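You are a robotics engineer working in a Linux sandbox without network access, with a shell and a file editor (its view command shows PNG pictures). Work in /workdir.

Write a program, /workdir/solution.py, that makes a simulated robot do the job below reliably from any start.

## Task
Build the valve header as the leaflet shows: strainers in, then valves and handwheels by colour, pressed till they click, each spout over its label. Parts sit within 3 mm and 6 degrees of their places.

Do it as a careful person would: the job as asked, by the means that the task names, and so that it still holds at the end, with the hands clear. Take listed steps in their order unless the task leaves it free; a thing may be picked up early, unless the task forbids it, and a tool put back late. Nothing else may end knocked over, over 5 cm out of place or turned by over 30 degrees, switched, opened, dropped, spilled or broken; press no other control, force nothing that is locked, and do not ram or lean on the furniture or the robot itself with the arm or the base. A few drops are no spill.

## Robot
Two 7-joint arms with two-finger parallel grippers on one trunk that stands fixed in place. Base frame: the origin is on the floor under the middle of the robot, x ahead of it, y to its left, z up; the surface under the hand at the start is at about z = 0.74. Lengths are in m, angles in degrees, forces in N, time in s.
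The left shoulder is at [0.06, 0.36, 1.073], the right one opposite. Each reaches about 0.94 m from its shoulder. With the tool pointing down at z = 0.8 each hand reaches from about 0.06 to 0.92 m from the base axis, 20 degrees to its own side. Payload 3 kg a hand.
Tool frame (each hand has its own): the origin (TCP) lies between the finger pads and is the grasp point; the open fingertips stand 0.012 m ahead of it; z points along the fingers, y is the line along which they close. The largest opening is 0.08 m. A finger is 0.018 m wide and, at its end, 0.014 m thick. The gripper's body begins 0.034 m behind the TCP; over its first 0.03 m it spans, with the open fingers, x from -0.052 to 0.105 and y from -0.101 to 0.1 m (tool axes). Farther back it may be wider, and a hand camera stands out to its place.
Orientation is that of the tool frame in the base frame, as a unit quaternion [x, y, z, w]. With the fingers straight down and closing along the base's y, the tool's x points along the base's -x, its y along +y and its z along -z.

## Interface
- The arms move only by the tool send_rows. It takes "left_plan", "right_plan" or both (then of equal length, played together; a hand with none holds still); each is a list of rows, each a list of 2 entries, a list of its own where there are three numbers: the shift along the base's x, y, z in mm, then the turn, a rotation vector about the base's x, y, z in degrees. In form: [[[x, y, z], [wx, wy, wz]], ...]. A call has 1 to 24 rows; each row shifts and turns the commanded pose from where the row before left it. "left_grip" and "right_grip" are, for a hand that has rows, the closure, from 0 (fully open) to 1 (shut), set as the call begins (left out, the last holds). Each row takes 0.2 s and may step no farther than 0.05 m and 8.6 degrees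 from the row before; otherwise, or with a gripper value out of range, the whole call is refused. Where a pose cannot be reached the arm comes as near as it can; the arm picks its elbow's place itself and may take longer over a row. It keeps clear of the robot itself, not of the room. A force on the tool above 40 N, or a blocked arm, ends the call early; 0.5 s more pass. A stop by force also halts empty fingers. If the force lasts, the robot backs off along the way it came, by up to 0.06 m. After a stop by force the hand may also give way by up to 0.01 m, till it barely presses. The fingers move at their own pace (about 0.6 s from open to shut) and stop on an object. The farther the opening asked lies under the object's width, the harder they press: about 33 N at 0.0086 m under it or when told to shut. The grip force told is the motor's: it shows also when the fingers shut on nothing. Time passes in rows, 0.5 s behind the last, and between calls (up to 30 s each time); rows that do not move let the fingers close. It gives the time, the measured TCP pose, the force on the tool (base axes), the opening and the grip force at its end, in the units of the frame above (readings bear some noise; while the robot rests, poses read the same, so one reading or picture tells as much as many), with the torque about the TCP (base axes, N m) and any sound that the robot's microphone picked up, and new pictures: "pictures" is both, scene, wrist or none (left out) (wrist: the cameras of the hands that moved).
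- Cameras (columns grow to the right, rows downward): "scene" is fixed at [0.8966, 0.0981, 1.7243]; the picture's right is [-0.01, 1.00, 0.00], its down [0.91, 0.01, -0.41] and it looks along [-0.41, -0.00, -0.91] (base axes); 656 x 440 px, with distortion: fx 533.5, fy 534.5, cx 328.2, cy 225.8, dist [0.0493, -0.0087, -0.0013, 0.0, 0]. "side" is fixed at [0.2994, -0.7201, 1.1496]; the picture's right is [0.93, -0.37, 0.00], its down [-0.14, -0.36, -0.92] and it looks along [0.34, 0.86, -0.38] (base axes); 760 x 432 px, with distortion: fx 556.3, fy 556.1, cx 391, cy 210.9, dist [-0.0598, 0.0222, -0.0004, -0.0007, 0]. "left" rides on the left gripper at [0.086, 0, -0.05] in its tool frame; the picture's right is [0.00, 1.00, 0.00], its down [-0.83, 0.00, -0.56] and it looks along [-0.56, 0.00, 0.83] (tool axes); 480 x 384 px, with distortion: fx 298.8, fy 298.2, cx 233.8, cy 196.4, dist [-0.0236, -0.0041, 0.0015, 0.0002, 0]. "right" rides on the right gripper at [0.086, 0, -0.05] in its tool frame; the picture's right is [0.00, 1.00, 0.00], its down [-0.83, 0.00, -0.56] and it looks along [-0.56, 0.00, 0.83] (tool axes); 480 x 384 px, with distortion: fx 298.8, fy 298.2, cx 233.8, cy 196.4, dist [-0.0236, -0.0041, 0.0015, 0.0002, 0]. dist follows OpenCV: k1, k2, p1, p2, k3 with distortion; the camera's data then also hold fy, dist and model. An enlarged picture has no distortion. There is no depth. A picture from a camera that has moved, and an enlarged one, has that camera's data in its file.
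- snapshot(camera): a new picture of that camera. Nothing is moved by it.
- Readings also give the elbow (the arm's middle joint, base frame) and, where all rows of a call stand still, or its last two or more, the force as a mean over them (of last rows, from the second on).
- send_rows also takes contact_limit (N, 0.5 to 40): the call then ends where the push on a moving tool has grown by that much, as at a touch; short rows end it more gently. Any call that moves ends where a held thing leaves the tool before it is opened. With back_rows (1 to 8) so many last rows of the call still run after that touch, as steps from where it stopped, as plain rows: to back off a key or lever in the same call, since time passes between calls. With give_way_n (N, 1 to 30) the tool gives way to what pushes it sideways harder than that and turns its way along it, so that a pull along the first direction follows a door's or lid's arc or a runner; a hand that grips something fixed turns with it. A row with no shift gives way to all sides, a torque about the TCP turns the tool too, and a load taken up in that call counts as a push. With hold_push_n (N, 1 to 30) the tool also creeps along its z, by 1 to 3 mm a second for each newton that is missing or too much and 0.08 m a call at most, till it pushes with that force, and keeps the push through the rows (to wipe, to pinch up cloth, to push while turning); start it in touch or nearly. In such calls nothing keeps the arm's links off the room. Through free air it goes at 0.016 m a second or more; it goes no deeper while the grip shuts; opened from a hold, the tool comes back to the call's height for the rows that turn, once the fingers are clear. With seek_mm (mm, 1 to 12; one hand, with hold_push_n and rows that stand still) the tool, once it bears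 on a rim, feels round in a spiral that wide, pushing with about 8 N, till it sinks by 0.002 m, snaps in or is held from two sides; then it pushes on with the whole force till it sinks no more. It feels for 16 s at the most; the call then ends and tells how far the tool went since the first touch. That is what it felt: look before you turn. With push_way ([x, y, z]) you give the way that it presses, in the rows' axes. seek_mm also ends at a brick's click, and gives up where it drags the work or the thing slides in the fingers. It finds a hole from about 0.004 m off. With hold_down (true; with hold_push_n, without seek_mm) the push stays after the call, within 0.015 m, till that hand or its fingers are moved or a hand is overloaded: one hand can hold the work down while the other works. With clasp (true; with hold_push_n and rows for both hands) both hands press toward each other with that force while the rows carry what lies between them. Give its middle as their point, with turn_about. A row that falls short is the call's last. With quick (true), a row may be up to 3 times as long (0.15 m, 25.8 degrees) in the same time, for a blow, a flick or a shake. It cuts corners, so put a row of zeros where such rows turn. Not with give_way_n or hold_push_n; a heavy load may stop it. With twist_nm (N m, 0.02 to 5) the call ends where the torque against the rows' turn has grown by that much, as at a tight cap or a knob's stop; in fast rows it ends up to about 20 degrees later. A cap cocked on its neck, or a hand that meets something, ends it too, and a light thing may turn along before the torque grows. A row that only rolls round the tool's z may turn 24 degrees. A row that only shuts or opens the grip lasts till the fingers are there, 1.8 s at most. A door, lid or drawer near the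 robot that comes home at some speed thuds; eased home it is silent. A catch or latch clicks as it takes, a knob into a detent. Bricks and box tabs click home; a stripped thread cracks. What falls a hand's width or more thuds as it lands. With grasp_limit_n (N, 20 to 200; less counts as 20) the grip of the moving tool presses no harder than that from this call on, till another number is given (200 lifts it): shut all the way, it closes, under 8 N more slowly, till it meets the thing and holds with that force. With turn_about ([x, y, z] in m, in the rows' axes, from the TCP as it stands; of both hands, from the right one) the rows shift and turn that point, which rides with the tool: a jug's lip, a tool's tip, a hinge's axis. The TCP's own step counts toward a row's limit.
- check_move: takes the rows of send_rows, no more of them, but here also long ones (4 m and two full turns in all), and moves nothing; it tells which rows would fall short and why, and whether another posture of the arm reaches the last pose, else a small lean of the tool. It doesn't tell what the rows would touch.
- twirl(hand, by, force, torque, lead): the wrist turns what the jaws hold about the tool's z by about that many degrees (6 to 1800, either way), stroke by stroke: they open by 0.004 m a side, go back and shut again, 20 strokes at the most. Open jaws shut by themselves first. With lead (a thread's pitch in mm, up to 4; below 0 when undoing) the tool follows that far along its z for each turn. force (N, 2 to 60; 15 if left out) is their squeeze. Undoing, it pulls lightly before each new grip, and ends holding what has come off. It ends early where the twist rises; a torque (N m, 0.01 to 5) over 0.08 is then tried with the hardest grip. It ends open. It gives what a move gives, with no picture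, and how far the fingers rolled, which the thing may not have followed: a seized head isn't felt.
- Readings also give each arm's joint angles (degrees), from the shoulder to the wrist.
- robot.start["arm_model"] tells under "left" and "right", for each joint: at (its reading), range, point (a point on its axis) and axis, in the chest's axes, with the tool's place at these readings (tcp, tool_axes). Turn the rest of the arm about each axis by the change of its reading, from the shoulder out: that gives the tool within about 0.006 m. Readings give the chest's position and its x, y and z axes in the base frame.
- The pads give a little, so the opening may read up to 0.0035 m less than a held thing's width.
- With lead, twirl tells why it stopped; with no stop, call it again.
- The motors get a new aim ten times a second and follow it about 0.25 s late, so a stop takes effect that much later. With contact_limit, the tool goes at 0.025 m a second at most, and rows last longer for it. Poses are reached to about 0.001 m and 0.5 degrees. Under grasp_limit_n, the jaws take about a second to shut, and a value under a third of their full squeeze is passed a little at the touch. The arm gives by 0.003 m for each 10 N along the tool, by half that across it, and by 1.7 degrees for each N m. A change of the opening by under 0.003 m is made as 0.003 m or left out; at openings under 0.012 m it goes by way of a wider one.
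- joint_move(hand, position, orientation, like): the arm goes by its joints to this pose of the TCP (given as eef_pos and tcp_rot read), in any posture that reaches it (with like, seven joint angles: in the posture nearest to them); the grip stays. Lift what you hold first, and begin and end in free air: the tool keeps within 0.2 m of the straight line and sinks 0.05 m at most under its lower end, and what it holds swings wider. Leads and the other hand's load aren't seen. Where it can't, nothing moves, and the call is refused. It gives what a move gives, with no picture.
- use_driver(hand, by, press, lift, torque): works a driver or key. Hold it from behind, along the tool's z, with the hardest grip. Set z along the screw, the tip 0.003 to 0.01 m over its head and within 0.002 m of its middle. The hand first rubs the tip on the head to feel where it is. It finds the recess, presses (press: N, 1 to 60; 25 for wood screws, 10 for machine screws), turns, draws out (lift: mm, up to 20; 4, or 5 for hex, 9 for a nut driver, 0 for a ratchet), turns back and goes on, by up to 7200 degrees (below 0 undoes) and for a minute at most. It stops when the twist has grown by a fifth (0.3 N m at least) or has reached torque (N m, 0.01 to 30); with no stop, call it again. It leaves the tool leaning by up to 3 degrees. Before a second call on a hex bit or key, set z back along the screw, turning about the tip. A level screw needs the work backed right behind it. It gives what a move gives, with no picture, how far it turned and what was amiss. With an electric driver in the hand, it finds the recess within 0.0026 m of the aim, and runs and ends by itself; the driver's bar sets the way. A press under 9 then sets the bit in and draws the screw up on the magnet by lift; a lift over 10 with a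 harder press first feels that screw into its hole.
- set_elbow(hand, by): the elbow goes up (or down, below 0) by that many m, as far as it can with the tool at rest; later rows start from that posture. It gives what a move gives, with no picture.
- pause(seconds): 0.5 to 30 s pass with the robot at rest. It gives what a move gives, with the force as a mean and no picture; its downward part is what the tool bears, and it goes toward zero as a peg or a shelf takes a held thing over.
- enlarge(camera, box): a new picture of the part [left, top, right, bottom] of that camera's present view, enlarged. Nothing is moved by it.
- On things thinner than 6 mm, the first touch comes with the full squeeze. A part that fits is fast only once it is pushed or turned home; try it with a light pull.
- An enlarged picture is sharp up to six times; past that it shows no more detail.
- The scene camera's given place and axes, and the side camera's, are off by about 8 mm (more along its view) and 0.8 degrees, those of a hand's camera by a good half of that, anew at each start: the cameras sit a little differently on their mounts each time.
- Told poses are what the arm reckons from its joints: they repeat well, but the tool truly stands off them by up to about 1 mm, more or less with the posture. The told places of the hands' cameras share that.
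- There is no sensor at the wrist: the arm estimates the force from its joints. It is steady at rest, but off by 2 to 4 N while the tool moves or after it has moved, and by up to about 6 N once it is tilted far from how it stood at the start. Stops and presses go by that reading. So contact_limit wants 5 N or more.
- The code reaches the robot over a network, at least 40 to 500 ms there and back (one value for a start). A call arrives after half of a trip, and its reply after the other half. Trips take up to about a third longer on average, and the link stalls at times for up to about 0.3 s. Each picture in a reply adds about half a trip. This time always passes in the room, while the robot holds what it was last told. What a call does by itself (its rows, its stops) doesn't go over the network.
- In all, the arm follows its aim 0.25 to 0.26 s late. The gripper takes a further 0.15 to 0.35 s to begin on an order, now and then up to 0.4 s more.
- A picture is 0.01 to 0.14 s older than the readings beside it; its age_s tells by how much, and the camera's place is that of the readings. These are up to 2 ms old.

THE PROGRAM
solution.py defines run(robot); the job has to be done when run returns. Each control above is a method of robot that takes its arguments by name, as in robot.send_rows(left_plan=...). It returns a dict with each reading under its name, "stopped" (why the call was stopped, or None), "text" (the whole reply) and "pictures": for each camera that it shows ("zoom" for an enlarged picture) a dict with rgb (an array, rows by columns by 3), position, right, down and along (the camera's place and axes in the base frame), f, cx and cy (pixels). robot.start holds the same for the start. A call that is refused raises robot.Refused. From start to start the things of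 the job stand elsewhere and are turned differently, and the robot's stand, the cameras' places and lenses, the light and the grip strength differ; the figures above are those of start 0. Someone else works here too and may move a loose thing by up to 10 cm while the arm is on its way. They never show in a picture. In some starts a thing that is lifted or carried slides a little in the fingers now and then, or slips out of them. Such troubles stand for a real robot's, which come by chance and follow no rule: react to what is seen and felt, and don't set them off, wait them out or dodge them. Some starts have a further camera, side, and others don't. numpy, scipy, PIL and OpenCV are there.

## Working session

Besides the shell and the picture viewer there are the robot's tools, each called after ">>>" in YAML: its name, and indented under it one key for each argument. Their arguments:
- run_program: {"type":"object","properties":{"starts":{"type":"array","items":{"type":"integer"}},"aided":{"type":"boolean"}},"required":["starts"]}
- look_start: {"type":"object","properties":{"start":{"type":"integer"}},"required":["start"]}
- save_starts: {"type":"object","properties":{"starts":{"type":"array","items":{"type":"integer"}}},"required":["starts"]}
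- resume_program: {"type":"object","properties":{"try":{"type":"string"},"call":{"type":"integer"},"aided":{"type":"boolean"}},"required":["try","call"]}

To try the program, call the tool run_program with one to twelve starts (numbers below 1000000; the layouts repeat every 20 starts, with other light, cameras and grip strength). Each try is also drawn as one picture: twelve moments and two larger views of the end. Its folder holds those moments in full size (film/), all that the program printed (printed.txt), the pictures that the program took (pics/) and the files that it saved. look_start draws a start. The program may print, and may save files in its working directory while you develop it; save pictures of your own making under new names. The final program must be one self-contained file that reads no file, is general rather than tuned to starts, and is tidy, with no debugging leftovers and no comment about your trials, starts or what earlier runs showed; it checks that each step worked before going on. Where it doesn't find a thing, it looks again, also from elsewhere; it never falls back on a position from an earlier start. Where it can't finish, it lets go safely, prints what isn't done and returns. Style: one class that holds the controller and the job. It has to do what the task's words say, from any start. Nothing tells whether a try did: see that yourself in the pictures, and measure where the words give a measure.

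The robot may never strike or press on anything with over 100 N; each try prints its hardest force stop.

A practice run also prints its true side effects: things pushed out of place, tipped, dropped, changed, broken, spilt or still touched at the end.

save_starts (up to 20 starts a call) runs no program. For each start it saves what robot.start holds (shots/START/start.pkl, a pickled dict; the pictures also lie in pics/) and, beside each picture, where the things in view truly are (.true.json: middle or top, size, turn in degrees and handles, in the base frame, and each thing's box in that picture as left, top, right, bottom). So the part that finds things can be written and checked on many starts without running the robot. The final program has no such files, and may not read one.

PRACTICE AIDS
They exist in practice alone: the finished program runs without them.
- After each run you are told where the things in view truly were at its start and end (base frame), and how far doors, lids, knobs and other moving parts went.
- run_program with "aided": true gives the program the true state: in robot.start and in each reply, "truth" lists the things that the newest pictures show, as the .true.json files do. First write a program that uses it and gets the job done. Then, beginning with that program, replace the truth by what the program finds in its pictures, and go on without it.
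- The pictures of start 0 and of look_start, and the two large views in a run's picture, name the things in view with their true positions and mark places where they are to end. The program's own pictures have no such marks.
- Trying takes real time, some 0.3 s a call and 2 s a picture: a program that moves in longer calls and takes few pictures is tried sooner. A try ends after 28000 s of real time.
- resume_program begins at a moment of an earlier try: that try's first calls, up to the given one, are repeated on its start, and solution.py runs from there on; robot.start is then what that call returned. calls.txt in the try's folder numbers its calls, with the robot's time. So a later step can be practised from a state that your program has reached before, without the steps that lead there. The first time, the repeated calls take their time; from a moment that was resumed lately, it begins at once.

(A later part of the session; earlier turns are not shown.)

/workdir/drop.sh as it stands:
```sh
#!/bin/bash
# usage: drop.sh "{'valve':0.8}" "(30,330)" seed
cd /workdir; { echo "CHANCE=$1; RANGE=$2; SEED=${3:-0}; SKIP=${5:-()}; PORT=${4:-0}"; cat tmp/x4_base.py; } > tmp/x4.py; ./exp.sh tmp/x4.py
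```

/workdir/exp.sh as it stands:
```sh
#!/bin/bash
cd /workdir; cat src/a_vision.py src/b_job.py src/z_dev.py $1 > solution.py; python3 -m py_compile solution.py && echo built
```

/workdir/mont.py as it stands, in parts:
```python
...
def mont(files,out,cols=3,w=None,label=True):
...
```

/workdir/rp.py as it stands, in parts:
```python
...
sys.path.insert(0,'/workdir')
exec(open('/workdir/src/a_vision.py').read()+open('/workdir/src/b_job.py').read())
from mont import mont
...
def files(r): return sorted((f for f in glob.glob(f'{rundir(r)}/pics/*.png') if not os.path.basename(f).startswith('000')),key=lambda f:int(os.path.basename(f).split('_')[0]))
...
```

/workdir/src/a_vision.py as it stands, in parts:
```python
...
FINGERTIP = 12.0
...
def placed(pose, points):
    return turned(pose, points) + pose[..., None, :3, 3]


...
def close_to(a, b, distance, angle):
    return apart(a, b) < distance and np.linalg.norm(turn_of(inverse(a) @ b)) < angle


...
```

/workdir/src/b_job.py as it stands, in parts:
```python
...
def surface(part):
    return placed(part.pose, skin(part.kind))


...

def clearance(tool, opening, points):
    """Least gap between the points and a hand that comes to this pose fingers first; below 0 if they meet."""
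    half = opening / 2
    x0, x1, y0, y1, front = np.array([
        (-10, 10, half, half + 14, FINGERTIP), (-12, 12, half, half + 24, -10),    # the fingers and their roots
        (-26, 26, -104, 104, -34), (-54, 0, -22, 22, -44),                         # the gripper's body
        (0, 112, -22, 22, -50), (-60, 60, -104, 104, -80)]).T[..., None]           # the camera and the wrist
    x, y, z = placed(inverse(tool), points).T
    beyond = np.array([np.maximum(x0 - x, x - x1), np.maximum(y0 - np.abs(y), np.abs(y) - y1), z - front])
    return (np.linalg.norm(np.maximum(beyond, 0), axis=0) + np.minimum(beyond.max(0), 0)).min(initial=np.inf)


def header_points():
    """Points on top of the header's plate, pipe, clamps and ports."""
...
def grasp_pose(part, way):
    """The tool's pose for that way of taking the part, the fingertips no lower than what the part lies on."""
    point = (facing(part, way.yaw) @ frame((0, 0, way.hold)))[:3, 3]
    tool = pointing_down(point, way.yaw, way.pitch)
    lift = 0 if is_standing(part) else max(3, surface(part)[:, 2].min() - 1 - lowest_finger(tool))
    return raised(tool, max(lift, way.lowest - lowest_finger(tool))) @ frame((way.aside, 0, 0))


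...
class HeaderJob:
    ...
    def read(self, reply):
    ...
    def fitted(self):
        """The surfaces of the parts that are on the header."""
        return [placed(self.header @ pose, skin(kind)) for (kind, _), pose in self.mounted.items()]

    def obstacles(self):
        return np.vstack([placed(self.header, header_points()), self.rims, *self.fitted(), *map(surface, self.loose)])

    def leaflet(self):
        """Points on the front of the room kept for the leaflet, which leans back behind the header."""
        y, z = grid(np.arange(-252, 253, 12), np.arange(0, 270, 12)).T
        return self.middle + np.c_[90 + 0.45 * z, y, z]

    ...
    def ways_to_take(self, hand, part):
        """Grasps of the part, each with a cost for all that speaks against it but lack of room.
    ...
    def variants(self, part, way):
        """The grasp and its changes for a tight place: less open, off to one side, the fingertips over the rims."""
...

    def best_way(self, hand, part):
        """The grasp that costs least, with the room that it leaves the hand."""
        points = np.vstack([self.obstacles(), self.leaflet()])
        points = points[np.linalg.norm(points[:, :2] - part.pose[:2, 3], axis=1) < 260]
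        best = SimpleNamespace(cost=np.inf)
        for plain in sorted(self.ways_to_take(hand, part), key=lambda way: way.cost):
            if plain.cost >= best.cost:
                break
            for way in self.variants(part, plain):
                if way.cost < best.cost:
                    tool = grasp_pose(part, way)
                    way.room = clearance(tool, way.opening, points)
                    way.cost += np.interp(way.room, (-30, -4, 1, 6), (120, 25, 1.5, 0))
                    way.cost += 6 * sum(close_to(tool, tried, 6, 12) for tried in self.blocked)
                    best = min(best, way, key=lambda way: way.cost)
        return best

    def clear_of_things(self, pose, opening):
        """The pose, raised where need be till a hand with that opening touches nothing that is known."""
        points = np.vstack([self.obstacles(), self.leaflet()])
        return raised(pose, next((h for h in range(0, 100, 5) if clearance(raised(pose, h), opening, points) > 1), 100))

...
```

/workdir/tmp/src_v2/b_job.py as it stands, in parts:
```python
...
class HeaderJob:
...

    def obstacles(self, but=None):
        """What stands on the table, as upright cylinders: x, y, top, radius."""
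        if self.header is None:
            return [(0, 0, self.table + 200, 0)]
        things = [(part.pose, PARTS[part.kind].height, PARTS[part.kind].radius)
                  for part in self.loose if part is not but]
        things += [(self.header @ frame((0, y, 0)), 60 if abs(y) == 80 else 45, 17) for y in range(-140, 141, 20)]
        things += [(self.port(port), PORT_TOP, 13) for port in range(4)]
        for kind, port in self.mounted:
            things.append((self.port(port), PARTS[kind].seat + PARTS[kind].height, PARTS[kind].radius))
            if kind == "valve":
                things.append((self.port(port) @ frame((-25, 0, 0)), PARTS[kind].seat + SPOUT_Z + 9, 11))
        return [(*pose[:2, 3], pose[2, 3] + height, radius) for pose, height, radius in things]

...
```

```bash
cd /workdir && grep "DROP\|LIES.*tilt [1-9]\|PRINT\|WAY\|AGAIN\|\] pick\|put_down\|DOWN\|HELD\|mount " runs/030_start6/log.txt | awk '/DROP/{n++} n>=3' | cut -c1-135 | uniq | sed -n 1,95p | grep -v "WAY left"
```

```text
[190 p86] DROP strainer None 618.0 -169.2 884.2 r 0.1 -0.1 0.1
[192 p87]    LIES mesh strainer 676 -99 754 tilt 90 yaw -159.0
[194 p87] PRINT strainer 3: the strainer slipped out of the right hand
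[203 p95] pick left strainer None 0.92 621.2 -176.6 747.6 r 0.0 -0.0 0.0 None 0
[208 p97]   AGAIN strainer None 0.93 622.8 -176.8 764.3 tilt 0 head -0
[212 p98]   AGAIN strainer None 0.73 623.0 -176.8 763.9 tilt 0 head -0
[216 p98] mount left 2
[219 p100]   HELD strainer 0.79 was -0.2 0.0 -36.2 r 0.0 -0.0 -0.0 now -0.3 0.2 -36.1 r 0.2 0.0 -0.0
[222 p102]   HELD strainer 0.78 was -0.3 0.2 -36.1 r 0.2 0.0 -0.0 now -0.4 0.2 -36.1 r 0.2 0.0 -0.0
[236 p104]   WAY right cost 14.1 room 1.1 yaw 10.0 pitch 0.0 hold 19.0 end True open 52 aside 0 high False
[236 p104] pick right strainer None 0.68 667.7 -82.6 757.0 r 53.8 77.8 -53.8 None 0
[236 p104]   WAY right cost 14.1 room 1.1 yaw 10.0 pitch 0.0 hold 19.0 end True open 52 aside 0 high False
[241 p106]   AGAIN strainer None 0.66 675.4 -99.0 754.5 tilt 90 head -69
[241 p106]   WAY right cost 13.1 room 1.4 yaw 16.0 pitch -14.0 hold 19.0 end True open 52 aside 0 high False
[246 p108]   AGAIN strainer None 0.66 676.2 -98.9 753.6 tilt 90 head -69
[249 p108] PRINT strainer 4: something is in the right hand's way
[249 p108]   WAY right cost 12.9 room 1.2 yaw 16.0 pitch 0.0 hold 19.0 end True open 52 aside 0 high False
[249 p108] pick right strainer None 0.66 669.4 -81.1 753.6 r 53.6 78.0 -53.6 None 0
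[249 p108]   WAY right cost 12.9 room 1.2 yaw 16.0 pitch 0.0 hold 19.0 end True open 52 aside 0 high False
[252 p110]   AGAIN strainer None 0.66 675.9 -98.9 754.3 tilt 90 head -69
[252 p110]   WAY right cost 12.9 room 1.3 yaw 16.0 pitch 0.0 hold 19.0 end True open 52 aside 0 high False
[257 p112]   AGAIN strainer None 0.70 676.5 -98.7 753.9 tilt 90 head 111
[260 p112] PRINT strainer 4: something is in the right hand's way
[260 p112]   WAY right cost 14.2 room 2.0 yaw 10.0 pitch 14.0 hold 19.0 end True open 52 aside 0 high False
[260 p112] pick right strainer None 0.70 683.2 -116.5 753.9 r -84.3 58.2 84.3 None 0
[260 p112]   WAY right cost 14.2 room 2.0 yaw 10.0 pitch 14.0 hold 19.0 end True open 52 aside 0 high False
[263 p114]   AGAIN strainer None 0.64 676.6 -98.5 753.5 tilt 90 head -69
[263 p114]   WAY right cost 14.2 room 1.8 yaw 10.0 pitch 14.0 hold 19.0 end True open 52 aside 0 high False
[268 p116]   AGAIN strainer None 0.69 676.5 -98.7 753.8 tilt 90 head 111
[272 p116] PRINT strainer 4: the fingers did not close on the strainer
[272 p116]   WAY right cost 14.8 room 0.8 yaw -160.0 pitch 28.0 hold 19.0 end True open 52 aside 0 high False
[272 p116] pick right strainer None 0.69 683.3 -116.4 753.8 r -84.4 58.1 84.4 None 0
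[272 p116]   WAY right cost 14.8 room 0.8 yaw -160.0 pitch 28.0 hold 19.0 end True open 52 aside 0 high False
[283 p124]   AGAIN strainer None 0.63 691.4 -98.2 756.0 tilt 90 head 106
[283 p124]   WAY right cost 13.8 room 1.8 yaw 6.0 pitch 0.0 hold 19.0 end True open 52 aside 0 high False
[283 p124] pick right strainer None 0.63 696.8 -116.4 756.0 r -81.2 60.7 81.2 None 0
[283 p124]   WAY right cost 13.8 room 1.8 yaw 6.0 pitch 0.0 hold 19.0 end True open 52 aside 0 high False
[288 p126]   AGAIN strainer None 0.73 691.4 -97.7 753.9 tilt 90 head 107
[288 p126]   WAY right cost 13.8 room 1.8 yaw 6.0 pitch 0.0 hold 19.0 end True open 52 aside 0 high False
[293 p128]   AGAIN strainer None 0.70 691.7 -97.8 753.9 tilt 90 head 106
[297 p128] PRINT strainer 4: the fingers did not close on the strainer
[297 p128]   WAY right cost 14.5 room 1.1 yaw 12.0 pitch -14.0 hold 19.0 end True open 52 aside 5 high False
[297 p128] pick right strainer None 0.70 697.1 -116.0 753.9 r -81.2 60.7 81.2 None 0
[297 p128]   WAY right cost 14.5 room 1.1 yaw 12.0 pitch -14.0 hold 19.0 end True open 52 aside 5 high False
[307 p137]   AGAIN strainer None 0.57 694.3 -99.1 753.3 tilt 90 head -80
[307 p137]   WAY right cost 14.0 room 1.5 yaw 0.0 pitch -14.0 hold 19.0 end True open 52 aside 0 high False
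[312 p139]   AGAIN strainer None 0.74 694.5 -99.3 753.7 tilt 90 head 102
[316 p139] PRINT strainer 4: the fingers did not close on the strainer
[316 p139]   WAY right cost 17.6 room 0.9 yaw -176.0 pitch 28.0 hold 19.0 end True open 52 aside -5 high False
[316 p139] pick right strainer None 0.74 698.6 -117.9 753.7 r -78.3 63.0 78.3 None 0
[316 p139]   WAY right cost 17.6 room 0.9 yaw -176.0 pitch 28.0 hold 19.0 end True open 52 aside -5 high False
[321 p141]   AGAIN strainer None 0.61 694.1 -103.5 754.0 tilt 90 head 100
[321 p141]   WAY right cost 18.5 room -0.0 yaw 0.0 pitch 0.0 hold 19.0 end True open 52 aside 0 high False
[321 p141] PRINT strainer 4 has to wait: there is no room to take the strainer
[321 p141]   WAY right cost 18.5 room -0.0 yaw 0.0 pitch 0.0 hold 19.0 end True open 52 aside 0 high False
[321 p141] pick right strainer None 0.61 697.3 -122.2 754.0 r -76.2 64.5 76.3 None -20
[321 p141]   WAY right cost 18.5 room -0.0 yaw 0.0 pitch 0.0 hold 19.0 end True open 52 aside 0 high False
[326 p143]   AGAIN strainer None 0.73 695.0 -102.7 753.6 tilt 90 head 100
[326 p143]   WAY right cost 18.6 room 0.8 yaw -180.0 pitch 28.0 hold 19.0 end True open 52 aside -5 high False
[332 p145]   AGAIN strainer None 0.59 694.2 -103.6 754.0 tilt 90 head 100
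[339 p145] put_down right
[339 p145]   DOWN 418.2 248.3 756.1 yaw 65 pitch -0 part tilt 90
[341 p145] PRINT strainer 4: the strainer slipped out of the right hand
[457 p242] pick left strainer None 0.66 573.3 99.5 739.7 r -0.0 -0.0 0.0 None -20
[467 p251]   AGAIN None
[644 p400] PRINT strainer 4 has to wait: the strainer is nowhere to be seen
[645 p400] PRINT Not done: strainer 4, valve 1, valve 2, valve 3, valve 4, wheel 1, wheel 2, wheel 3, wheel 4
[645 p400] PRINT calls 645 time 898 cpu 214
```

```bash
cd /workdir && grep "DROP\|LIES\|PRINT" runs/030_start6/log.txt | head -18 | cut -c1-100; sed -n '/^\[241 p106\]   WAY/,/^\[249 p108\] PRINT/p;/^\[268 p116\]   AGAIN/,/^\[272 p116\] PRINT/p;/^\[326 p143\]   WAY/,/^\[341 p145\] PRINT/p' runs/030_start6/log.txt | grep -v "confirm\|zoomfit" | cut -c1-140;  python3 rp.py 30_6 "[8,88,105,107,117,129,140,144,146]" 3
```

```text
[57 p31] DROP strainer None 644.5 -22.9 881.6 r -0.0 0.1 9.4
[59 p32]    LIES mesh strainer 676 -99 754 tilt 90 yaw -159.0
[59 p32]    LIES mesh strainer 681 -152 764 tilt 0 yaw -90.0
[59 p32]    LIES mesh strainer 681 -198 764 tilt 0 yaw -90.0
[59 p32]    LIES mesh strainer 681 -244 764 tilt 0 yaw -90.0
[61 p32] PRINT strainer 1: the strainer slipped out of the right hand
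[127 p61] DROP strainer None 678.5 -184.9 882.7 r 0.1 0.0 30.7
[129 p62]    LIES mesh strainer 676 -99 754 tilt 90 yaw -159.0
[129 p62]    LIES mesh strainer 630 16 809 tilt 0 yaw -91.0
[129 p62]    LIES mesh strainer 681 -198 764 tilt 0 yaw -90.0
[129 p62]    LIES mesh strainer 681 -244 764 tilt 0 yaw -90.0
[131 p62] PRINT strainer 2: the strainer slipped out of the right hand
[190 p86] DROP strainer None 618.0 -169.2 884.2 r 0.1 -0.1 0.1
[192 p87]    LIES mesh strainer 676 -99 754 tilt 90 yaw -159.0
[192 p87]    LIES mesh strainer 630 16 809 tilt 0 yaw -91.0
[192 p87]    LIES mesh strainer 632 96 809 tilt 0 yaw -94.0
[192 p87]    LIES mesh strainer 623 -177 764 tilt 0 yaw -90.0
[194 p87] PRINT strainer 3: the strainer slipped out of the right hand
[241 p106]   WAY right cost 13.1 room 1.4 yaw 16.0 pitch -14.0 hold 19.0 end True open 52 aside 0 high False
[242 p106]       r 4 675.1 -98.9 855.0 yaw 15.9 pitch -0.0 F 2.2 0.5 0.9 w 52.0  
[243 p106]       r 24 675.3 -99.0 795.3 yaw 15.7 pitch -0.0 F 1.6 1.2 0.4 w 52.0  
[244 p106]       r 10 675.3 -99.2 782.1 yaw 15.7 pitch -0.0 F 2.5 -0.4 0.6 w 52.0  
[246 p108]   AGAIN strainer None 0.66 676.2 -98.9 753.6 tilt 90 head -69
[247 p108]       r 5 675.9 -98.9 784.9 yaw 15.8 pitch -13.9 F 0.6 -0.3 -0.5 w 52.0  
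[248 p108]       r 18 675.4 -98.9 768.2 yaw 15.8 pitch -13.9 F 1.5 0.2 1.7 w 52.0  stopped in row 12 (right hand): the force on the tool cha
[249 p108]       r 9 675.4 -98.8 768.2 yaw 15.9 pitch -13.8 F 1.3 -1.2 1.7 w 52.0  stopped in row 4 (right hand): the force on the tool chan
[249 p108] PRINT strainer 4: something is in the right hand's way
[268 p116]   AGAIN strainer None 0.69 676.5 -98.7 753.8 tilt 90 head 111
[269 p116]       r 5 676.5 -98.9 784.0 yaw 10.1 pitch 14.1 F 0.6 -1.5 1.1 w 52.0  
[270 p116]       r 18 677.2 -98.4 758.8 yaw 10.2 pitch 14.0 F 1.0 -0.1 2.5 w 52.0  
[271 p116]       r 1 677.3 -98.3 758.9 yaw 10.4 pitch 13.9 F 1.5 0.2 2.4 w 41.6  
[272 p116]       r 1 677.1 -98.1 758.8 yaw 10.0 pitch 13.9 F 1.7 0.1 2.0 w 51.5  
[272 p116] PRINT strainer 4: the fingers did not close on the strainer
[326 p143]   WAY right cost 18.6 room 0.8 yaw -180.0 pitch 28.0 hold 19.0 end True open 52 aside -5 high False
[327 p143]       r 24 582.9 -102.3 862.3 yaw 83.4 pitch 0.1 F 1.3 -1.2 0.7 w 52.0  
[328 p143]       r 24 624.4 -102.8 862.9 yaw -179.9 pitch -0.0 F 0.3 0.0 1.0 w 52.0  
[329 p143]       r 7 689.8 -102.1 859.8 yaw -179.9 pitch 0.1 F 2.0 0.6 2.1 w 52.0  
[330 p143]       r 3 689.9 -102.9 860.8 yaw -179.9 pitch 0.1 F 1.6 1.1 1.3 w 52.0  
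[332 p145]   AGAIN strainer None 0.59 694.2 -103.6 754.0 tilt 90 head 100
[333 p145]       r 8 689.3 -102.8 866.8 yaw -179.8 pitch 27.8 F 1.0 1.0 -0.2 w 52.0  
[334 p145]       r 24 689.8 -103.6 833.7 yaw -179.8 pitch 27.8 F 0.6 -0.1 0.5 w 52.0  
[335 p145]       r 24 689.8 -103.4 778.3 yaw -179.8 pitch 27.8 F 1.1 0.6 1.0 w 52.0  
[336 p145]       r 20 689.7 -103.2 760.2 yaw -179.8 pitch 27.8 F 0.3 0.4 1.3 w 52.0  stopped in row 19 (right hand): the force on the tool c
[337 p145]       r 4 689.6 -103.4 760.2 yaw -179.8 pitch 27.8 F 0.7 0.6 0.3 w 52.0  stopped in row 4 (right hand): the force on the tool cha
[338 p145]       r 1 689.5 -103.2 760.3 yaw 179.8 pitch 27.7 F 0.9 1.9 0.2 w 40.3  
[339 p145]       r 16 690.5 -103.4 870.5 yaw 179.8 pitch 27.7 F 1.1 0.7 -2.1 w 41.1  
[339 p145] put_down right
[339 p145]   DOWN 418.2 248.3 756.1 yaw 65 pitch -0 part tilt 90
[340 p145]       r 24 448.7 208.1 870.4 yaw 77.3 pitch 0.1 F 0.5 1.3 -0.2 w 0.0  
[341 p145]       r 1 448.0 208.4 870.8 yaw 77.5 pitch -0.0 F 0.8 1.6 0.2 w 52.3  
[341 p145] PRINT strainer 4: the strainer slipped out of the right hand
```

View /workdir/tmp/a.jpg

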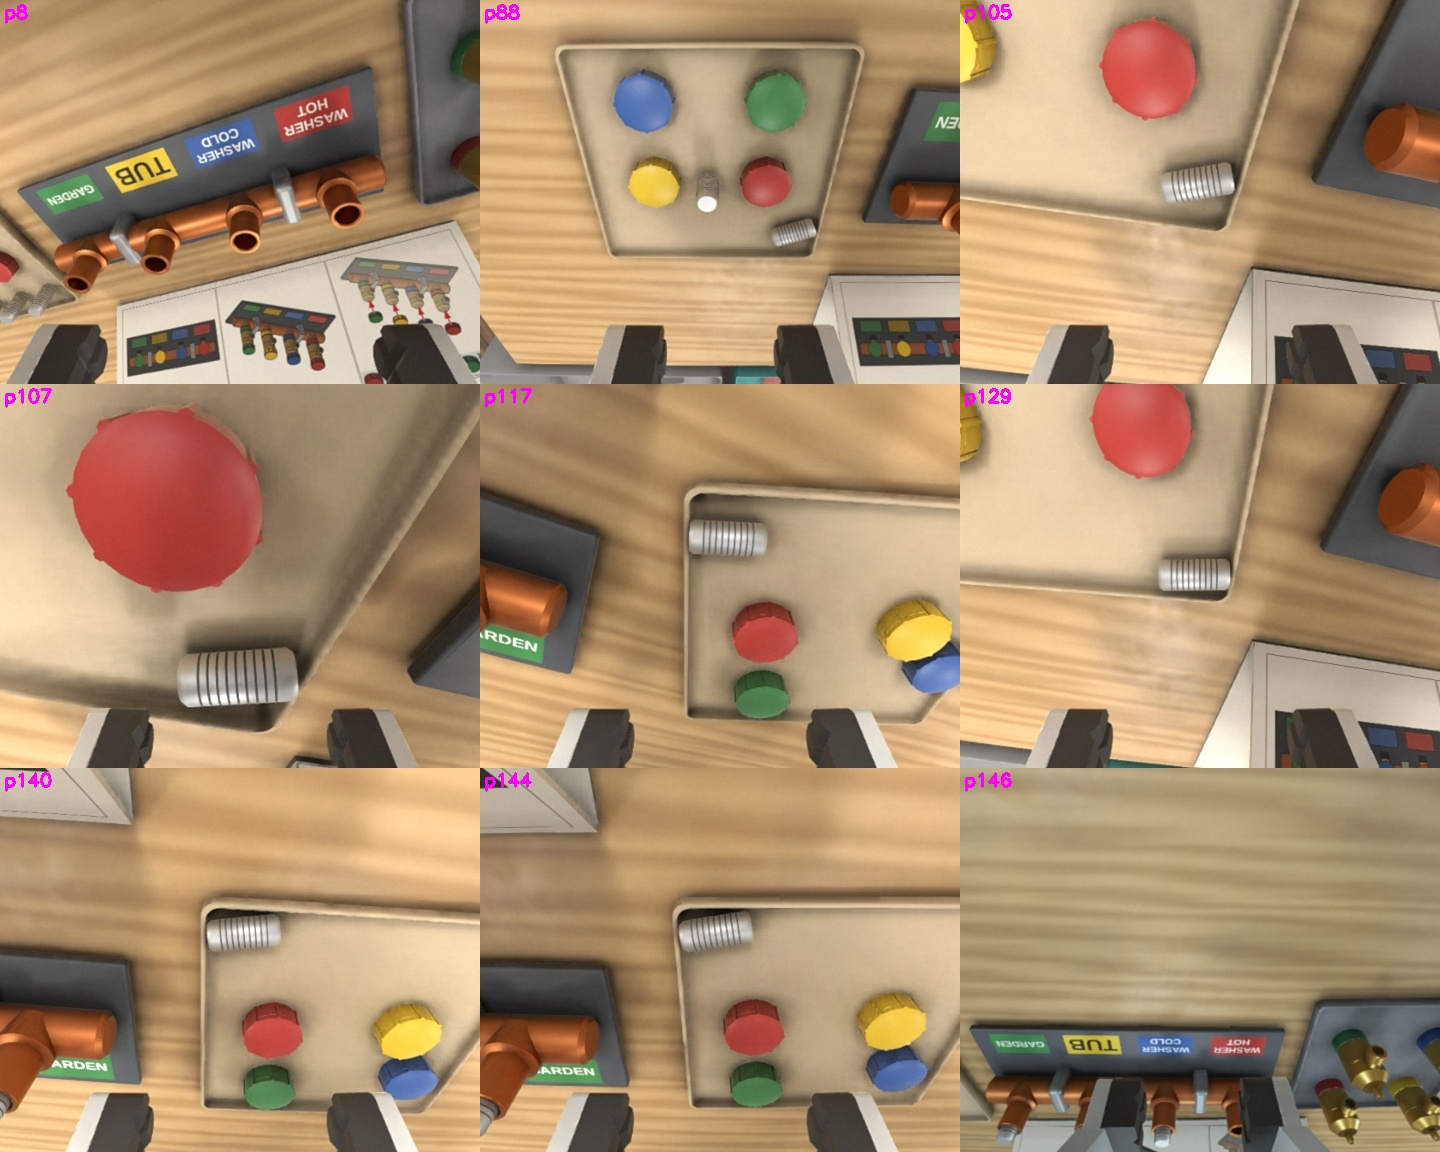

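```bash
cd /workdir && python3 - <<'EOF'
b=open('src/b_job.py').read()
def rep(s,old,new):
    assert s.count(old)==1,(s.count(old),old)
    return s.replace(old,new)
b=rep(b,'''def clearance(tool, opening, points):
    """Least gap between the points and a hand that comes to this pose fingers first; below 0 if they meet."""
    half = opening / 2
    x0, x1, y0, y1, front = np.array([
        (-10, 10, half, half + 14, FINGERTIP), (-12, 12, half, half + 24, -10),    # the fingers and their roots
''','''def clearance(tool, opening, points, shutting=False):
    """Least gap between the points and a hand that comes to this pose fingers first; below 0 if they meet.
    If it is shutting there, the room between the fingers counts as well."""
    half = opening / 2
    inner = -half if shutting else half
    x0, x1, y0, y1, front = np.array([
        (-10, 10, inner, half + 14, FINGERTIP), (-12, 12, inner, half + 24, -10),  # the fingers and their roots
''')
b=rep(b,'''    def obstacles(self):
        return np.vstack([placed(self.header, header_points()), self.rims, *self.fitted(), *map(surface, self.loose)])
''','''    def obstacles(self, but=None):
        loose = [surface(part) for part in self.loose if part is not but]
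        return np.vstack([placed(self.header, header_points()), self.rims, *self.fitted(), *loose])
''')
b=rep(b,'''        points = np.vstack([self.obstacles(), self.leaflet()])
        points = points[np.linalg.norm(points[:, :2] - part.pose[:2, 3], axis=1) < 260]
''','''        own, others = surface(part), np.vstack([self.obstacles(but=part), self.leaflet()])
        others = others[np.linalg.norm(others[:, :2] - part.pose[:2, 3], axis=1) < 260]
''')
b=rep(b,"way.room = clearance(tool, way.opening, points)","way.room = min(clearance(tool, way.opening, own), clearance(tool, way.opening, others, True))")
open('src/b_job.py','w').write(b)
EOF
./drop.sh "{'strainer':1.0}" "(60,200)" 5 0 "('valve','wheel')"
```

```text
built
```

>>> run_program:
  starts: [6,3,11]
  aided: true

```text
start 6: the program ran to its end; ended at 542 s after 354 calls; force stops 0; side effects: none; picture: runs/031_start6/film.png
truly, at the start (base frame, m): copper header middle [0.614, 0.137, 0.778], turned -92.0 degrees; mesh strainer middle [0.681, -0.106, 0.764], turned -90.0 degrees; mesh strainer middle [0.681, -0.152, 0.764], turned -90.0 degrees; mesh strainer middle [0.681, -0.198, 0.764], turned -90.0 degrees; mesh strainer middle [0.681, -0.244, 0.764], turned -90.0 degrees; red push-fit valve middle [0.662, 0.385, 0.781], turned -90.0 degrees; red handwheel middle [0.623, -0.13, 0.753], turned -90.0 degrees; blue push-fit valve middle [0.572, 0.485, 0.781], turned -90.0 degrees; blue handwheel middle [0.557, -0.22, 0.753], turned -90.0 degrees; yellow push-fit valve middle [0.662, 0.485, 0.781], turned -90.0 degrees; yellow handwheel middle [0.623, -0.22, 0.753], turned -90.0 degrees; green push-fit valve middle [0.572, 0.385, 0.781], turned -90.0 degrees; green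 handwheel middle [0.557, -0.13, 0.753], turned -90.0 degrees; valve tray middle [0.615, 0.435, 0.747], turned -90.0 degrees; header leaflet middle [0.843, 0.162, 0.873], turned -91.0 degrees; handwheel tray middle [0.615, -0.175, 0.747], turned -90.0 degrees
truly, at the end (base frame, m): copper header middle [0.614, 0.137, 0.778], turned -92.0 degrees; mesh strainer middle [0.638, 0.256, 0.809], turned 20.0 degrees; mesh strainer middle [0.63, 0.016, 0.809], turned -91.0 degrees; mesh strainer middle [0.632, 0.097, 0.809], turned -97.0 degrees; mesh strainer middle [0.635, 0.176, 0.809], turned -92.0 degrees; red push-fit valve middle [0.662, 0.385, 0.781], turned -90.0 degrees; red handwheel middle [0.623, -0.13, 0.753], turned -90.0 degrees; blue push-fit valve middle [0.572, 0.485, 0.781], turned -90.0 degrees; blue handwheel middle [0.557, -0.22, 0.753], turned -90.0 degrees; yellow push-fit valve middle [0.662, 0.485, 0.781], turned -90.0 degrees; yellow handwheel middle [0.623, -0.22, 0.753], turned -90.0 degrees; green push-fit valve middle [0.572, 0.385, 0.781], turned -90.0 degrees; green handwheel middle [0.557, -0.13, 0.753], turned -90.0 degrees; valve tray middle [0.615, 0.435, 0.747], turned -90.0 degrees
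strainer 1: the strainer slipped out of the right hand
strainer 2: the strainer slipped out of the right hand
strainer 3: the strainer slipped out of the right hand
strainer 4 has to wait: there is no room to take the strainer
strainer 4: the strainer slipped out of the right hand
Not done: valve 1, valve 2, valve 3, valve 4, wheel 1, wheel 2, wheel 3, wheel 4
calls 354 time 542 cpu 62

start 3: the program ran to its end; ended at 1280 s after 560 calls; force stops 0; side effects: none; picture: runs/031_start3/film.png
truly, at the start (base frame, m): copper header middle [0.612, 0.08, 0.778], turned -75.0 degrees; mesh strainer middle [0.681, -0.156, 0.764], turned -90.0 degrees; mesh strainer middle [0.681, -0.202, 0.764], turned -90.0 degrees; mesh strainer middle [0.681, -0.248, 0.764], turned -90.0 degrees; mesh strainer middle [0.681, -0.294, 0.764], turned -90.0 degrees; red push-fit valve middle [0.662, 0.335, 0.781], turned -90.0 degrees; red handwheel middle [0.623, -0.18, 0.753], turned -90.0 degrees; blue push-fit valve middle [0.572, 0.435, 0.781], turned -90.0 degrees; blue handwheel middle [0.557, -0.27, 0.753], turned -90.0 degrees; yellow push-fit valve middle [0.662, 0.435, 0.781], turned -90.0 degrees; yellow handwheel middle [0.623, -0.27, 0.753], turned -90.0 degrees; green push-fit valve middle [0.572, 0.335, 0.781], turned -90.0 degrees; green handwheel middle [0.557, -0.18, 0.753], turned -90.0 degrees; valve tray middle [0.615, 0.385, 0.747], turned -90.0 degrees; header leaflet middle [0.83, 0.089, 0.873], turned -91.0 degrees; handwheel tray middle [0.615, -0.225, 0.747], turned -90.0 degrees
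truly, at the end (base frame, m): copper header middle [0.612, 0.08, 0.778], turned -75.0 degrees; mesh strainer middle [0.601, 0.201, 0.809], turned -125.0 degrees; mesh strainer middle [0.663, -0.03, 0.809], turned -75.0 degrees; mesh strainer middle [0.642, 0.047, 0.809], turned -75.0 degrees; mesh strainer middle [0.622, 0.124, 0.809], turned -73.0 degrees; red push-fit valve middle [0.662, 0.335, 0.781], turned -90.0 degrees; red handwheel middle [0.622, -0.182, 0.753], turned -90.0 degrees; blue push-fit valve middle [0.572, 0.435, 0.781], turned -90.0 degrees; blue handwheel middle [0.555, -0.271, 0.753], turned -90.0 degrees; yellow push-fit valve middle [0.662, 0.435, 0.781], turned -90.0 degrees; yellow handwheel middle [0.621, -0.272, 0.753], turned -90.0 degrees; green push-fit valve middle [0.572, 0.335, 0.781], turned -90.0 degrees; green handwheel middle [0.556, -0.181, 0.753], turned -90.0 degrees; valve tray middle [0.615, 0.385, 0.747], turned -90.0 degrees
strainer 1: the strainer slipped out of the right hand
strainer 2: the strainer slipped out of the right hand
strainer 3: the strainer slipped out of the right hand
strainer 4 has to wait: there is no room to take the strainer
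strainer 4: something is in the right hand's way
strainer 4: something is in the right hand's way
strainer 4: something is in the right hand's way
strainer 4: something is in the right hand's way
strainer 4: something is in the right hand's way
strainer 4: something is in the right hand's way
strainer 4: something is in the right hand's way
strainer 4: something is in the right hand's way
strainer 4: something is in the right hand's way
strainer 4: something is in the right hand's way
strainer 4: something is in the right hand's way
strainer 4: something is in the right hand's way
strainer 4: something is in the right hand's way
strainer 4: something is in the right hand's way
strainer 4: something is in the right hand's way
strainer 4: something is in the right hand's way
strainer 4: something is in the right hand's way
strainer 4: something is in the right hand's way
strainer 4: something is in the right hand's way
strainer 4: something is in the right hand's way
strainer 4: something is in the right hand's way
Not done: valve 1, valve 2, valve 3, valve 4, wheel 1, wheel 2, wheel 3, wheel 4
calls 560 time 1280 cpu 142

start 11: the program ran to its end; ended at 953 s after 438 calls; force stops 0; side effects: none; picture: runs/031_start11/film.png
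truly, at the start (base frame, m): copper header middle [0.663, 0.168, 0.778], turned -83.0 degrees; mesh strainer middle [0.734, -0.062, 0.764], turned -93.0 degrees; mesh strainer middle [0.731, -0.108, 0.764], turned -93.0 degrees; mesh strainer middle [0.729, -0.154, 0.764], turned -93.0 degrees; mesh strainer middle [0.727, -0.2, 0.764], turned -93.0 degrees; red push-fit valve middle [0.712, 0.435, 0.781], turned -90.0 degrees; red handwheel middle [0.675, -0.083, 0.753], turned -93.0 degrees; blue push-fit valve middle [0.622, 0.535, 0.781], turned -90.0 degrees; blue handwheel middle [0.604, -0.17, 0.753], turned -93.0 degrees; yellow push-fit valve middle [0.712, 0.535, 0.781], turned -90.0 degrees; yellow handwheel middle [0.67, -0.173, 0.753], turned -93.0 degrees; green push-fit valve middle [0.622, 0.435, 0.781], turned -90.0 degrees; green handwheel middle [0.609, -0.08, 0.753], turned -93.0 degrees; handwheel tray middle [0.664, -0.128, 0.747], turned -93.0 degrees; valve tray middle [0.665, 0.485, 0.747], turned -90.0 degrees
truly, at the end (base frame, m): copper header middle [0.663, 0.168, 0.778], turned -83.0 degrees; mesh strainer middle [0.668, 0.289, 0.809], turned 117.0 degrees; mesh strainer middle [0.696, 0.052, 0.809], turned -83.0 degrees; mesh strainer middle [0.687, 0.132, 0.809], turned -87.0 degrees; mesh strainer middle [0.678, 0.21, 0.809], turned 23.0 degrees; red push-fit valve middle [0.712, 0.435, 0.781], turned -90.0 degrees; red handwheel middle [0.675, -0.082, 0.753], turned -92.0 degrees; blue push-fit valve middle [0.622, 0.535, 0.781], turned -90.0 degrees; blue handwheel middle [0.606, -0.169, 0.753], turned -92.0 degrees; yellow push-fit valve middle [0.712, 0.535, 0.781], turned -90.0 degrees; yellow handwheel middle [0.671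, -0.172, 0.753], turned -92.0 degrees; green push-fit valve middle [0.622, 0.435, 0.781], turned -90.0 degrees; green handwheel middle [0.609, -0.079, 0.753], turned -92.0 degrees; valve tray middle [0.665, 0.485, 0.747], turned -90.0 degrees
strainer 1: the strainer slipped out of the right hand
strainer 2: the strainer slipped out of the right hand
strainer 3: the strainer slipped out of the right hand
strainer 3 has to wait: there is no room to take the strainer
strainer 4 has to wait: there is no room to take the strainer
strainer 4: something is in the right hand's way
strainer 4: something is in the left hand's way
strainer 4: something is in the right hand's way
strainer 4: something is in the right hand's way
Not done: valve 1, valve 2, valve 3, valve 4, wheel 1, wheel 2, wheel 3, wheel 4
calls 438 time 953 cpu 66
```

```bash
cd /workdir; for r in 031_start3 031_start11; do grep "DROP\|LIES.*tilt [1-9]" runs/$r/log.txt | cut -c1-100 | head -7; grep "PRINT\|WAY\|AGAIN\|put_down\|stopped" runs/$r/log.txt | awk '/WAY/{w=$0} /AGAIN/{a=$5" "$7" "$8" "$9" "$NF} /stopped/{z=$7} /PRINT.*way|put_down/{print substr(w,1,112), "|", a, "z", z}' | cut -c1-160; done
```

```text
[37 p15] DROP strainer None 665.6 -49.8 883.8 r 0.1 0.2 17.0
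[39 p16]    LIES mesh strainer 700 -91 748 tilt 90 yaw 62.0
[96 p37] DROP strainer None 678.9 -234.2 882.2 r 0.2 -0.1 0.3
[98 p38]    LIES mesh strainer 700 -91 748 tilt 90 yaw 62.0
[157 p61] DROP strainer None 671.0 -222.8 882.1 r 0.1 -0.1 2.7
[159 p62]    LIES mesh strainer 700 -91 748 tilt 90 yaw 62.0
[210 p86]   WAY right cost 44.5 room -7.2 yaw -22.0 pitch -14 hold 28 end False open 32 aside 0 high False | None 699.4 -90.3 748.4 -29 z 765.0
[221 p90]   WAY right cost 45.8 room -7.3 yaw -14.0 pitch -14 hold 19 end False open 32 aside 0 high False | None 699.3 -90.6 748.4 -29 z 765.2
[232 p94]   WAY right cost 46.5 room -7.6 yaw -16.0 pitch 0 hold 28 end False open 32 aside 0 high False | None 699.0 -90.4 748.3 -29 z 763.5
[243 p98]   WAY right cost 48.6 room -7.1 yaw -10.0 pitch 0 hold 19 end False open 24 aside 0 high False | None 699.4 -90.6 748.3 -29 z 763.3
[254 p102]   WAY right cost 50.5 room -7.7 yaw 146.0 pitch 14 hold 7 end False open 32 aside 0 high False | None 700.6 -91.9 748.5 -28 z 765.1
[270 p106]   WAY right cost 50.2 room -7.2 yaw -22.0 pitch -14 hold 28 end False open 32 aside 0 high False | None 699.6 -90.3 748.4 -28 z 765.2
[281 p110]   WAY right cost 51.2 room -7.3 yaw -16.0 pitch 0 hold 28 end False open 32 aside 0 high False | None 699.4 -90.1 748.6 -28 z 763.5
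[292 p114]   WAY right cost 51.8 room -7.2 yaw -12.0 pitch -14 hold 19 end False open 32 aside 0 high False | None 699.4 -90.4 748.3 -28 z 765.1
[304 p118]   WAY right cost 52.5 room -9.6 yaw -26.0 pitch -14 hold 19 end False open 32 aside 0 high False | None 699.5 -90.2 748.6 -28 z 765.2
[316 p122]   WAY right cost 53.8 room -9.7 yaw -36.0 pitch -14 hold 28 end False open 32 aside 0 high False | None 699.5 -90.1 748.9 -28 z 765.0
[327 p126]   WAY right cost 54.7 room -7.2 yaw -10.0 pitch 0 hold 19 end False open 24 aside 0 high False | None 699.4 -90.4 748.4 -28 z 763.6
[338 p130]   WAY right cost 54.6 room -8.7 yaw -8.0 pitch -14 hold 7 end False open 32 aside 0 high False | None 699.5 -90.2 748.5 -27 z 767.6
[349 p134]   WAY right cost 56.1 room -7.1 yaw -22.0 pitch -14 hold 28 end False open 32 aside 0 high False | None 699.6 -90.1 748.4 -27 z 765.0
[362 p138]   WAY right cost 54.4 room -6.4 yaw -14.0 pitch 0 hold 28 end False open 32 aside 0 high False | None 699.6 -90.2 748.3 -27 z 763.4
[377 p142]   WAY right cost 56.1 room -5.9 yaw -10.0 pitch 0 hold 19 end False open 24 aside 0 high False | None 699.3 -90.3 748.3 -27 z 763.4
[392 p146]   WAY right cost 57.4 room -7.1 yaw -10.0 pitch -14 hold 19 end False open 32 aside 0 high False | None 700.3 -89.9 748.1 -26 z 765.2
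[407 p150]   WAY right cost 58.1 room -5.9 yaw -14.0 pitch 0 hold 28 end False open 32 aside 0 high False | None 700.4 -89.6 748.3 -26 z 763.5
[422 p154]   WAY right cost 59.1 room -9.8 yaw -26.0 pitch -14 hold 19 end False open 32 aside 0 high False | None 700.7 -89.5 748.5 -26 z 765.3
[437 p158]   WAY right cost 60.0 room -9.7 yaw -34.0 pitch -14 hold 28 end False open 32 aside 0 high False | None 700.3 -89.2 748.7 -26 z 765.2
[450 p162]   WAY right cost 59.0 room -8.3 yaw 146.0 pitch 14 hold 7 end False open 32 aside 0 high False | None 701.5 -91.4 748.8 -26 z 765.1
[466 p166]   WAY right cost 60.2 room -8.5 yaw -6.0 pitch -14 hold 7 end False open 32 aside 0 high False | None 700.3 -89.7 748.4 -26 z 765.1
[479 p170]   WAY right cost 61.8 room -11.2 yaw -22.0 pitch -14 hold 7 end False open 32 aside 0 high False | None 700.8 -89.6 748.5 -26 z 757.8
[505 p176]   WAY right cost 3.2 room 7.5 yaw 142.0 pitch -28 hold 19 end False open 32 aside 0 high False | None 428.2 33.6 748.9 -37 z 758.0
[35 p14] DROP strainer None 699.0 47.5 886.1 r 0.3 -0.2 6.4
[37 p15]    LIES mesh strainer 773 -5 749 tilt 90 yaw -45.0
[101 p39] DROP strainer None 728.0 -154.0 870.1 r 0.1 0.0 33.9
[103 p40]    LIES mesh strainer 773 -5 749 tilt 90 yaw -45.0
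[180 p62] DROP strainer None 659.3 -126.4 881.8 r 0.0 -0.2 -0.6
[182 p63]    LIES mesh strainer 773 -5 749 tilt 90 yaw -45.0
[182 p63]    LIES mesh strainer 739 -43 753 tilt 90 yaw -93.0
[115 p48]   WAY right cost 1.7 room 6.0 yaw 28.0 pitch 0.0 hold 35.5 end False open 32 aside 0 high False | None 728.8 -153.3 763.8 -0 z 
[170 p61]   WAY right cost 1.4 room 7.6 yaw 0.0 pitch 0.0 hold 35.5 end False open 32 aside 0 high False | None 726.4 -199.8 763.7 0 z 774.6
[196 p73]   WAY right cost 27.7 room -0.2 yaw -2.0 pitch 0 hold 19 end False open 32 aside 0 high True | None 738.7 -42.5 753.0 177 z 774.6
[218 p79]   WAY right cost 2.4 room 7.6 yaw -28.0 pitch -28 hold 19 end False open 32 aside 0 high False | None 465.6 266.0 748.5 152 z 762.1
[292 p103]   WAY right cost 72.9 room -16.3 yaw 42.0 pitch -28 hold 28 end False open 32 aside 0 high False | None 773.3 -4.4 748.4 -134 z 796.3
[307 p107]   WAY left cost 78.3 room -15.2 yaw -140.0 pitch 28 hold 7 end False open 32 aside 0 high False | None 773.5 -5.9 747.8 45 z 795.5
[322 p111]   WAY right cost 82.9 room -17.4 yaw 42.0 pitch -28 hold 28 end False open 32 aside 0 high False | None 773.6 -4.4 748.3 46 z 796.7
[335 p115]   WAY right cost 83.0 room -17.6 yaw 26.0 pitch -28 hold 7 end False open 32 aside 0 high False | None 773.5 -4.3 748.2 46 z 774.5
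[350 p119]   WAY right cost 82.5 room -17.0 yaw 26.0 pitch -14 hold 19 end False open 32 aside 0 high False | None 773.3 -4.7 748.0 46 z 757.2
[383 p129]   WAY right cost 2.5 room 7.5 yaw -48.0 pitch -28 hold 19 end False open 32 aside 0 high False | None 437.7 185.9 748.3 133 z 759.9
```

```bash
cd /workdir && python3 - <<'EOF'
import sys; sys.argv=['x']
from rp import *
ims=[cv2.imread(files('31_3')[n]) for n in (85,87,101)]+[cv2.imread(files('31_11')[n]) for n in (102,104,120)]
mont(ims,'tmp/a.jpg',3,None)
EOF
```

```text
(no output)
```

View /workdir/tmp/a.jpg

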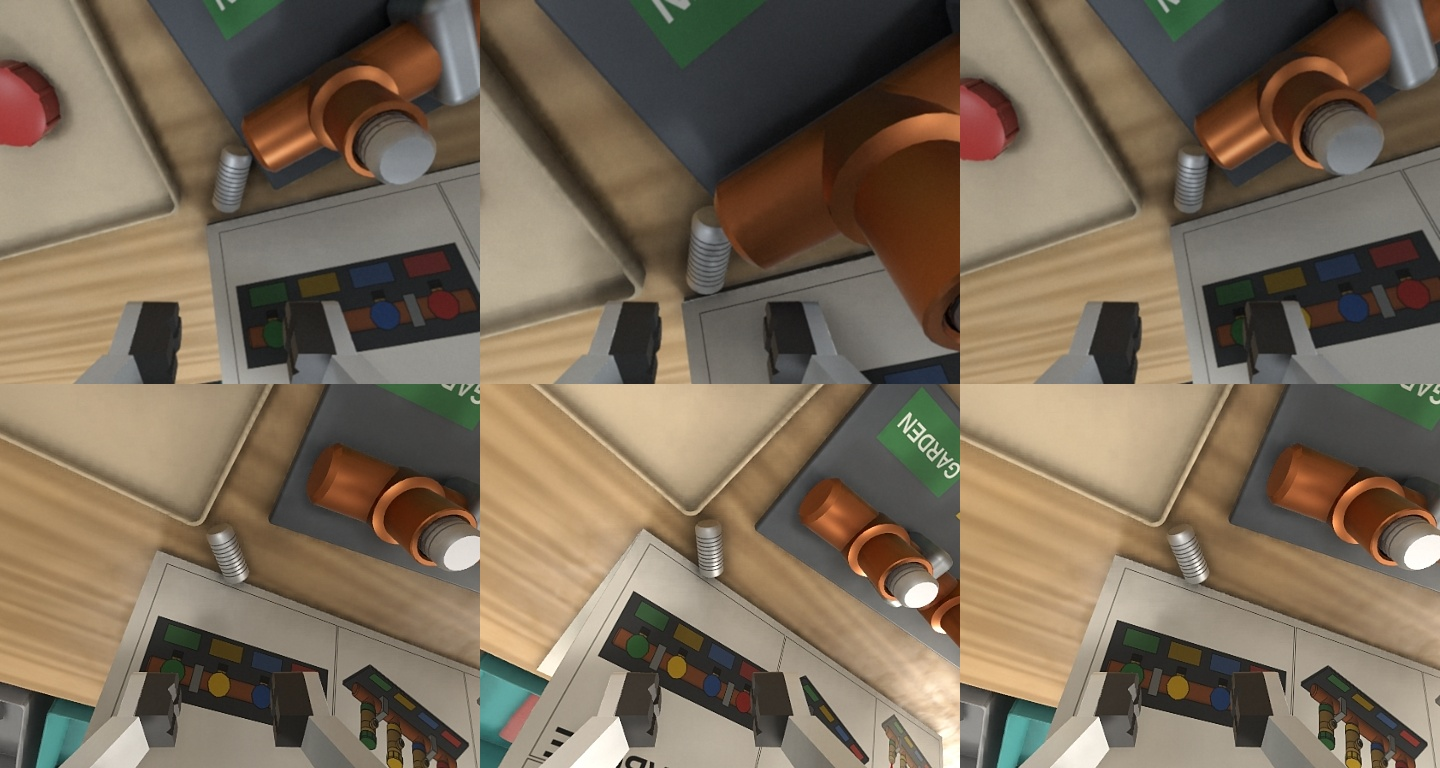

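```bash
cd /workdir && python3 - <<'EOF'
b=open('src/b_job.py').read()
def rep(s,old,new):
    assert s.count(old)==1,(s.count(old),old)
    return s.replace(old,new)
i=b.index("    def best_way(self"); j=b.index("    def clear_of_things(self")
b=b[:i]+'''    def best_way(self, hand, part):
        """The grasp that costs least, with the room that it leaves the hand.
        The leaflet's room is generous, so reaching into it counts for less."""
        own, others, leaflet = (points[np.linalg.norm(points[:, :2] - part.pose[:2, 3], axis=1) < 260]
                                for points in (surface(part), self.obstacles(but=part), self.leaflet()))
        best = SimpleNamespace(cost=np.inf)
        for plain in sorted(self.ways_to_take(hand, part), key=lambda way: way.cost):
            if plain.cost >= best.cost:
                break
            for way in self.variants(part, plain):
                if way.cost < best.cost:
                    tool = grasp_pose(part, way)
                    slack = clearance(tool, way.opening, leaflet)
                    way.room = min(clearance(tool, way.opening, own), clearance(tool, way.opening, others, True),
                                   max(slack, slack / 3))
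                    way.cost += np.interp(way.room, (-30, -4, 1, 6), (120, 25, 1.5, 0))
                    way.cost += 10 * sum(close_to(tool, tried, 6, 12) for tried in self.blocked)
                    best = min(best, way, key=lambda way: way.cost)
        return best

'''+b[j:]
open('src/b_job.py','w').write(b)
EOF
./drop.sh "{'strainer':1.0}" "(60,200)" 5 0 "('valve','wheel')"
```

```text
built
```

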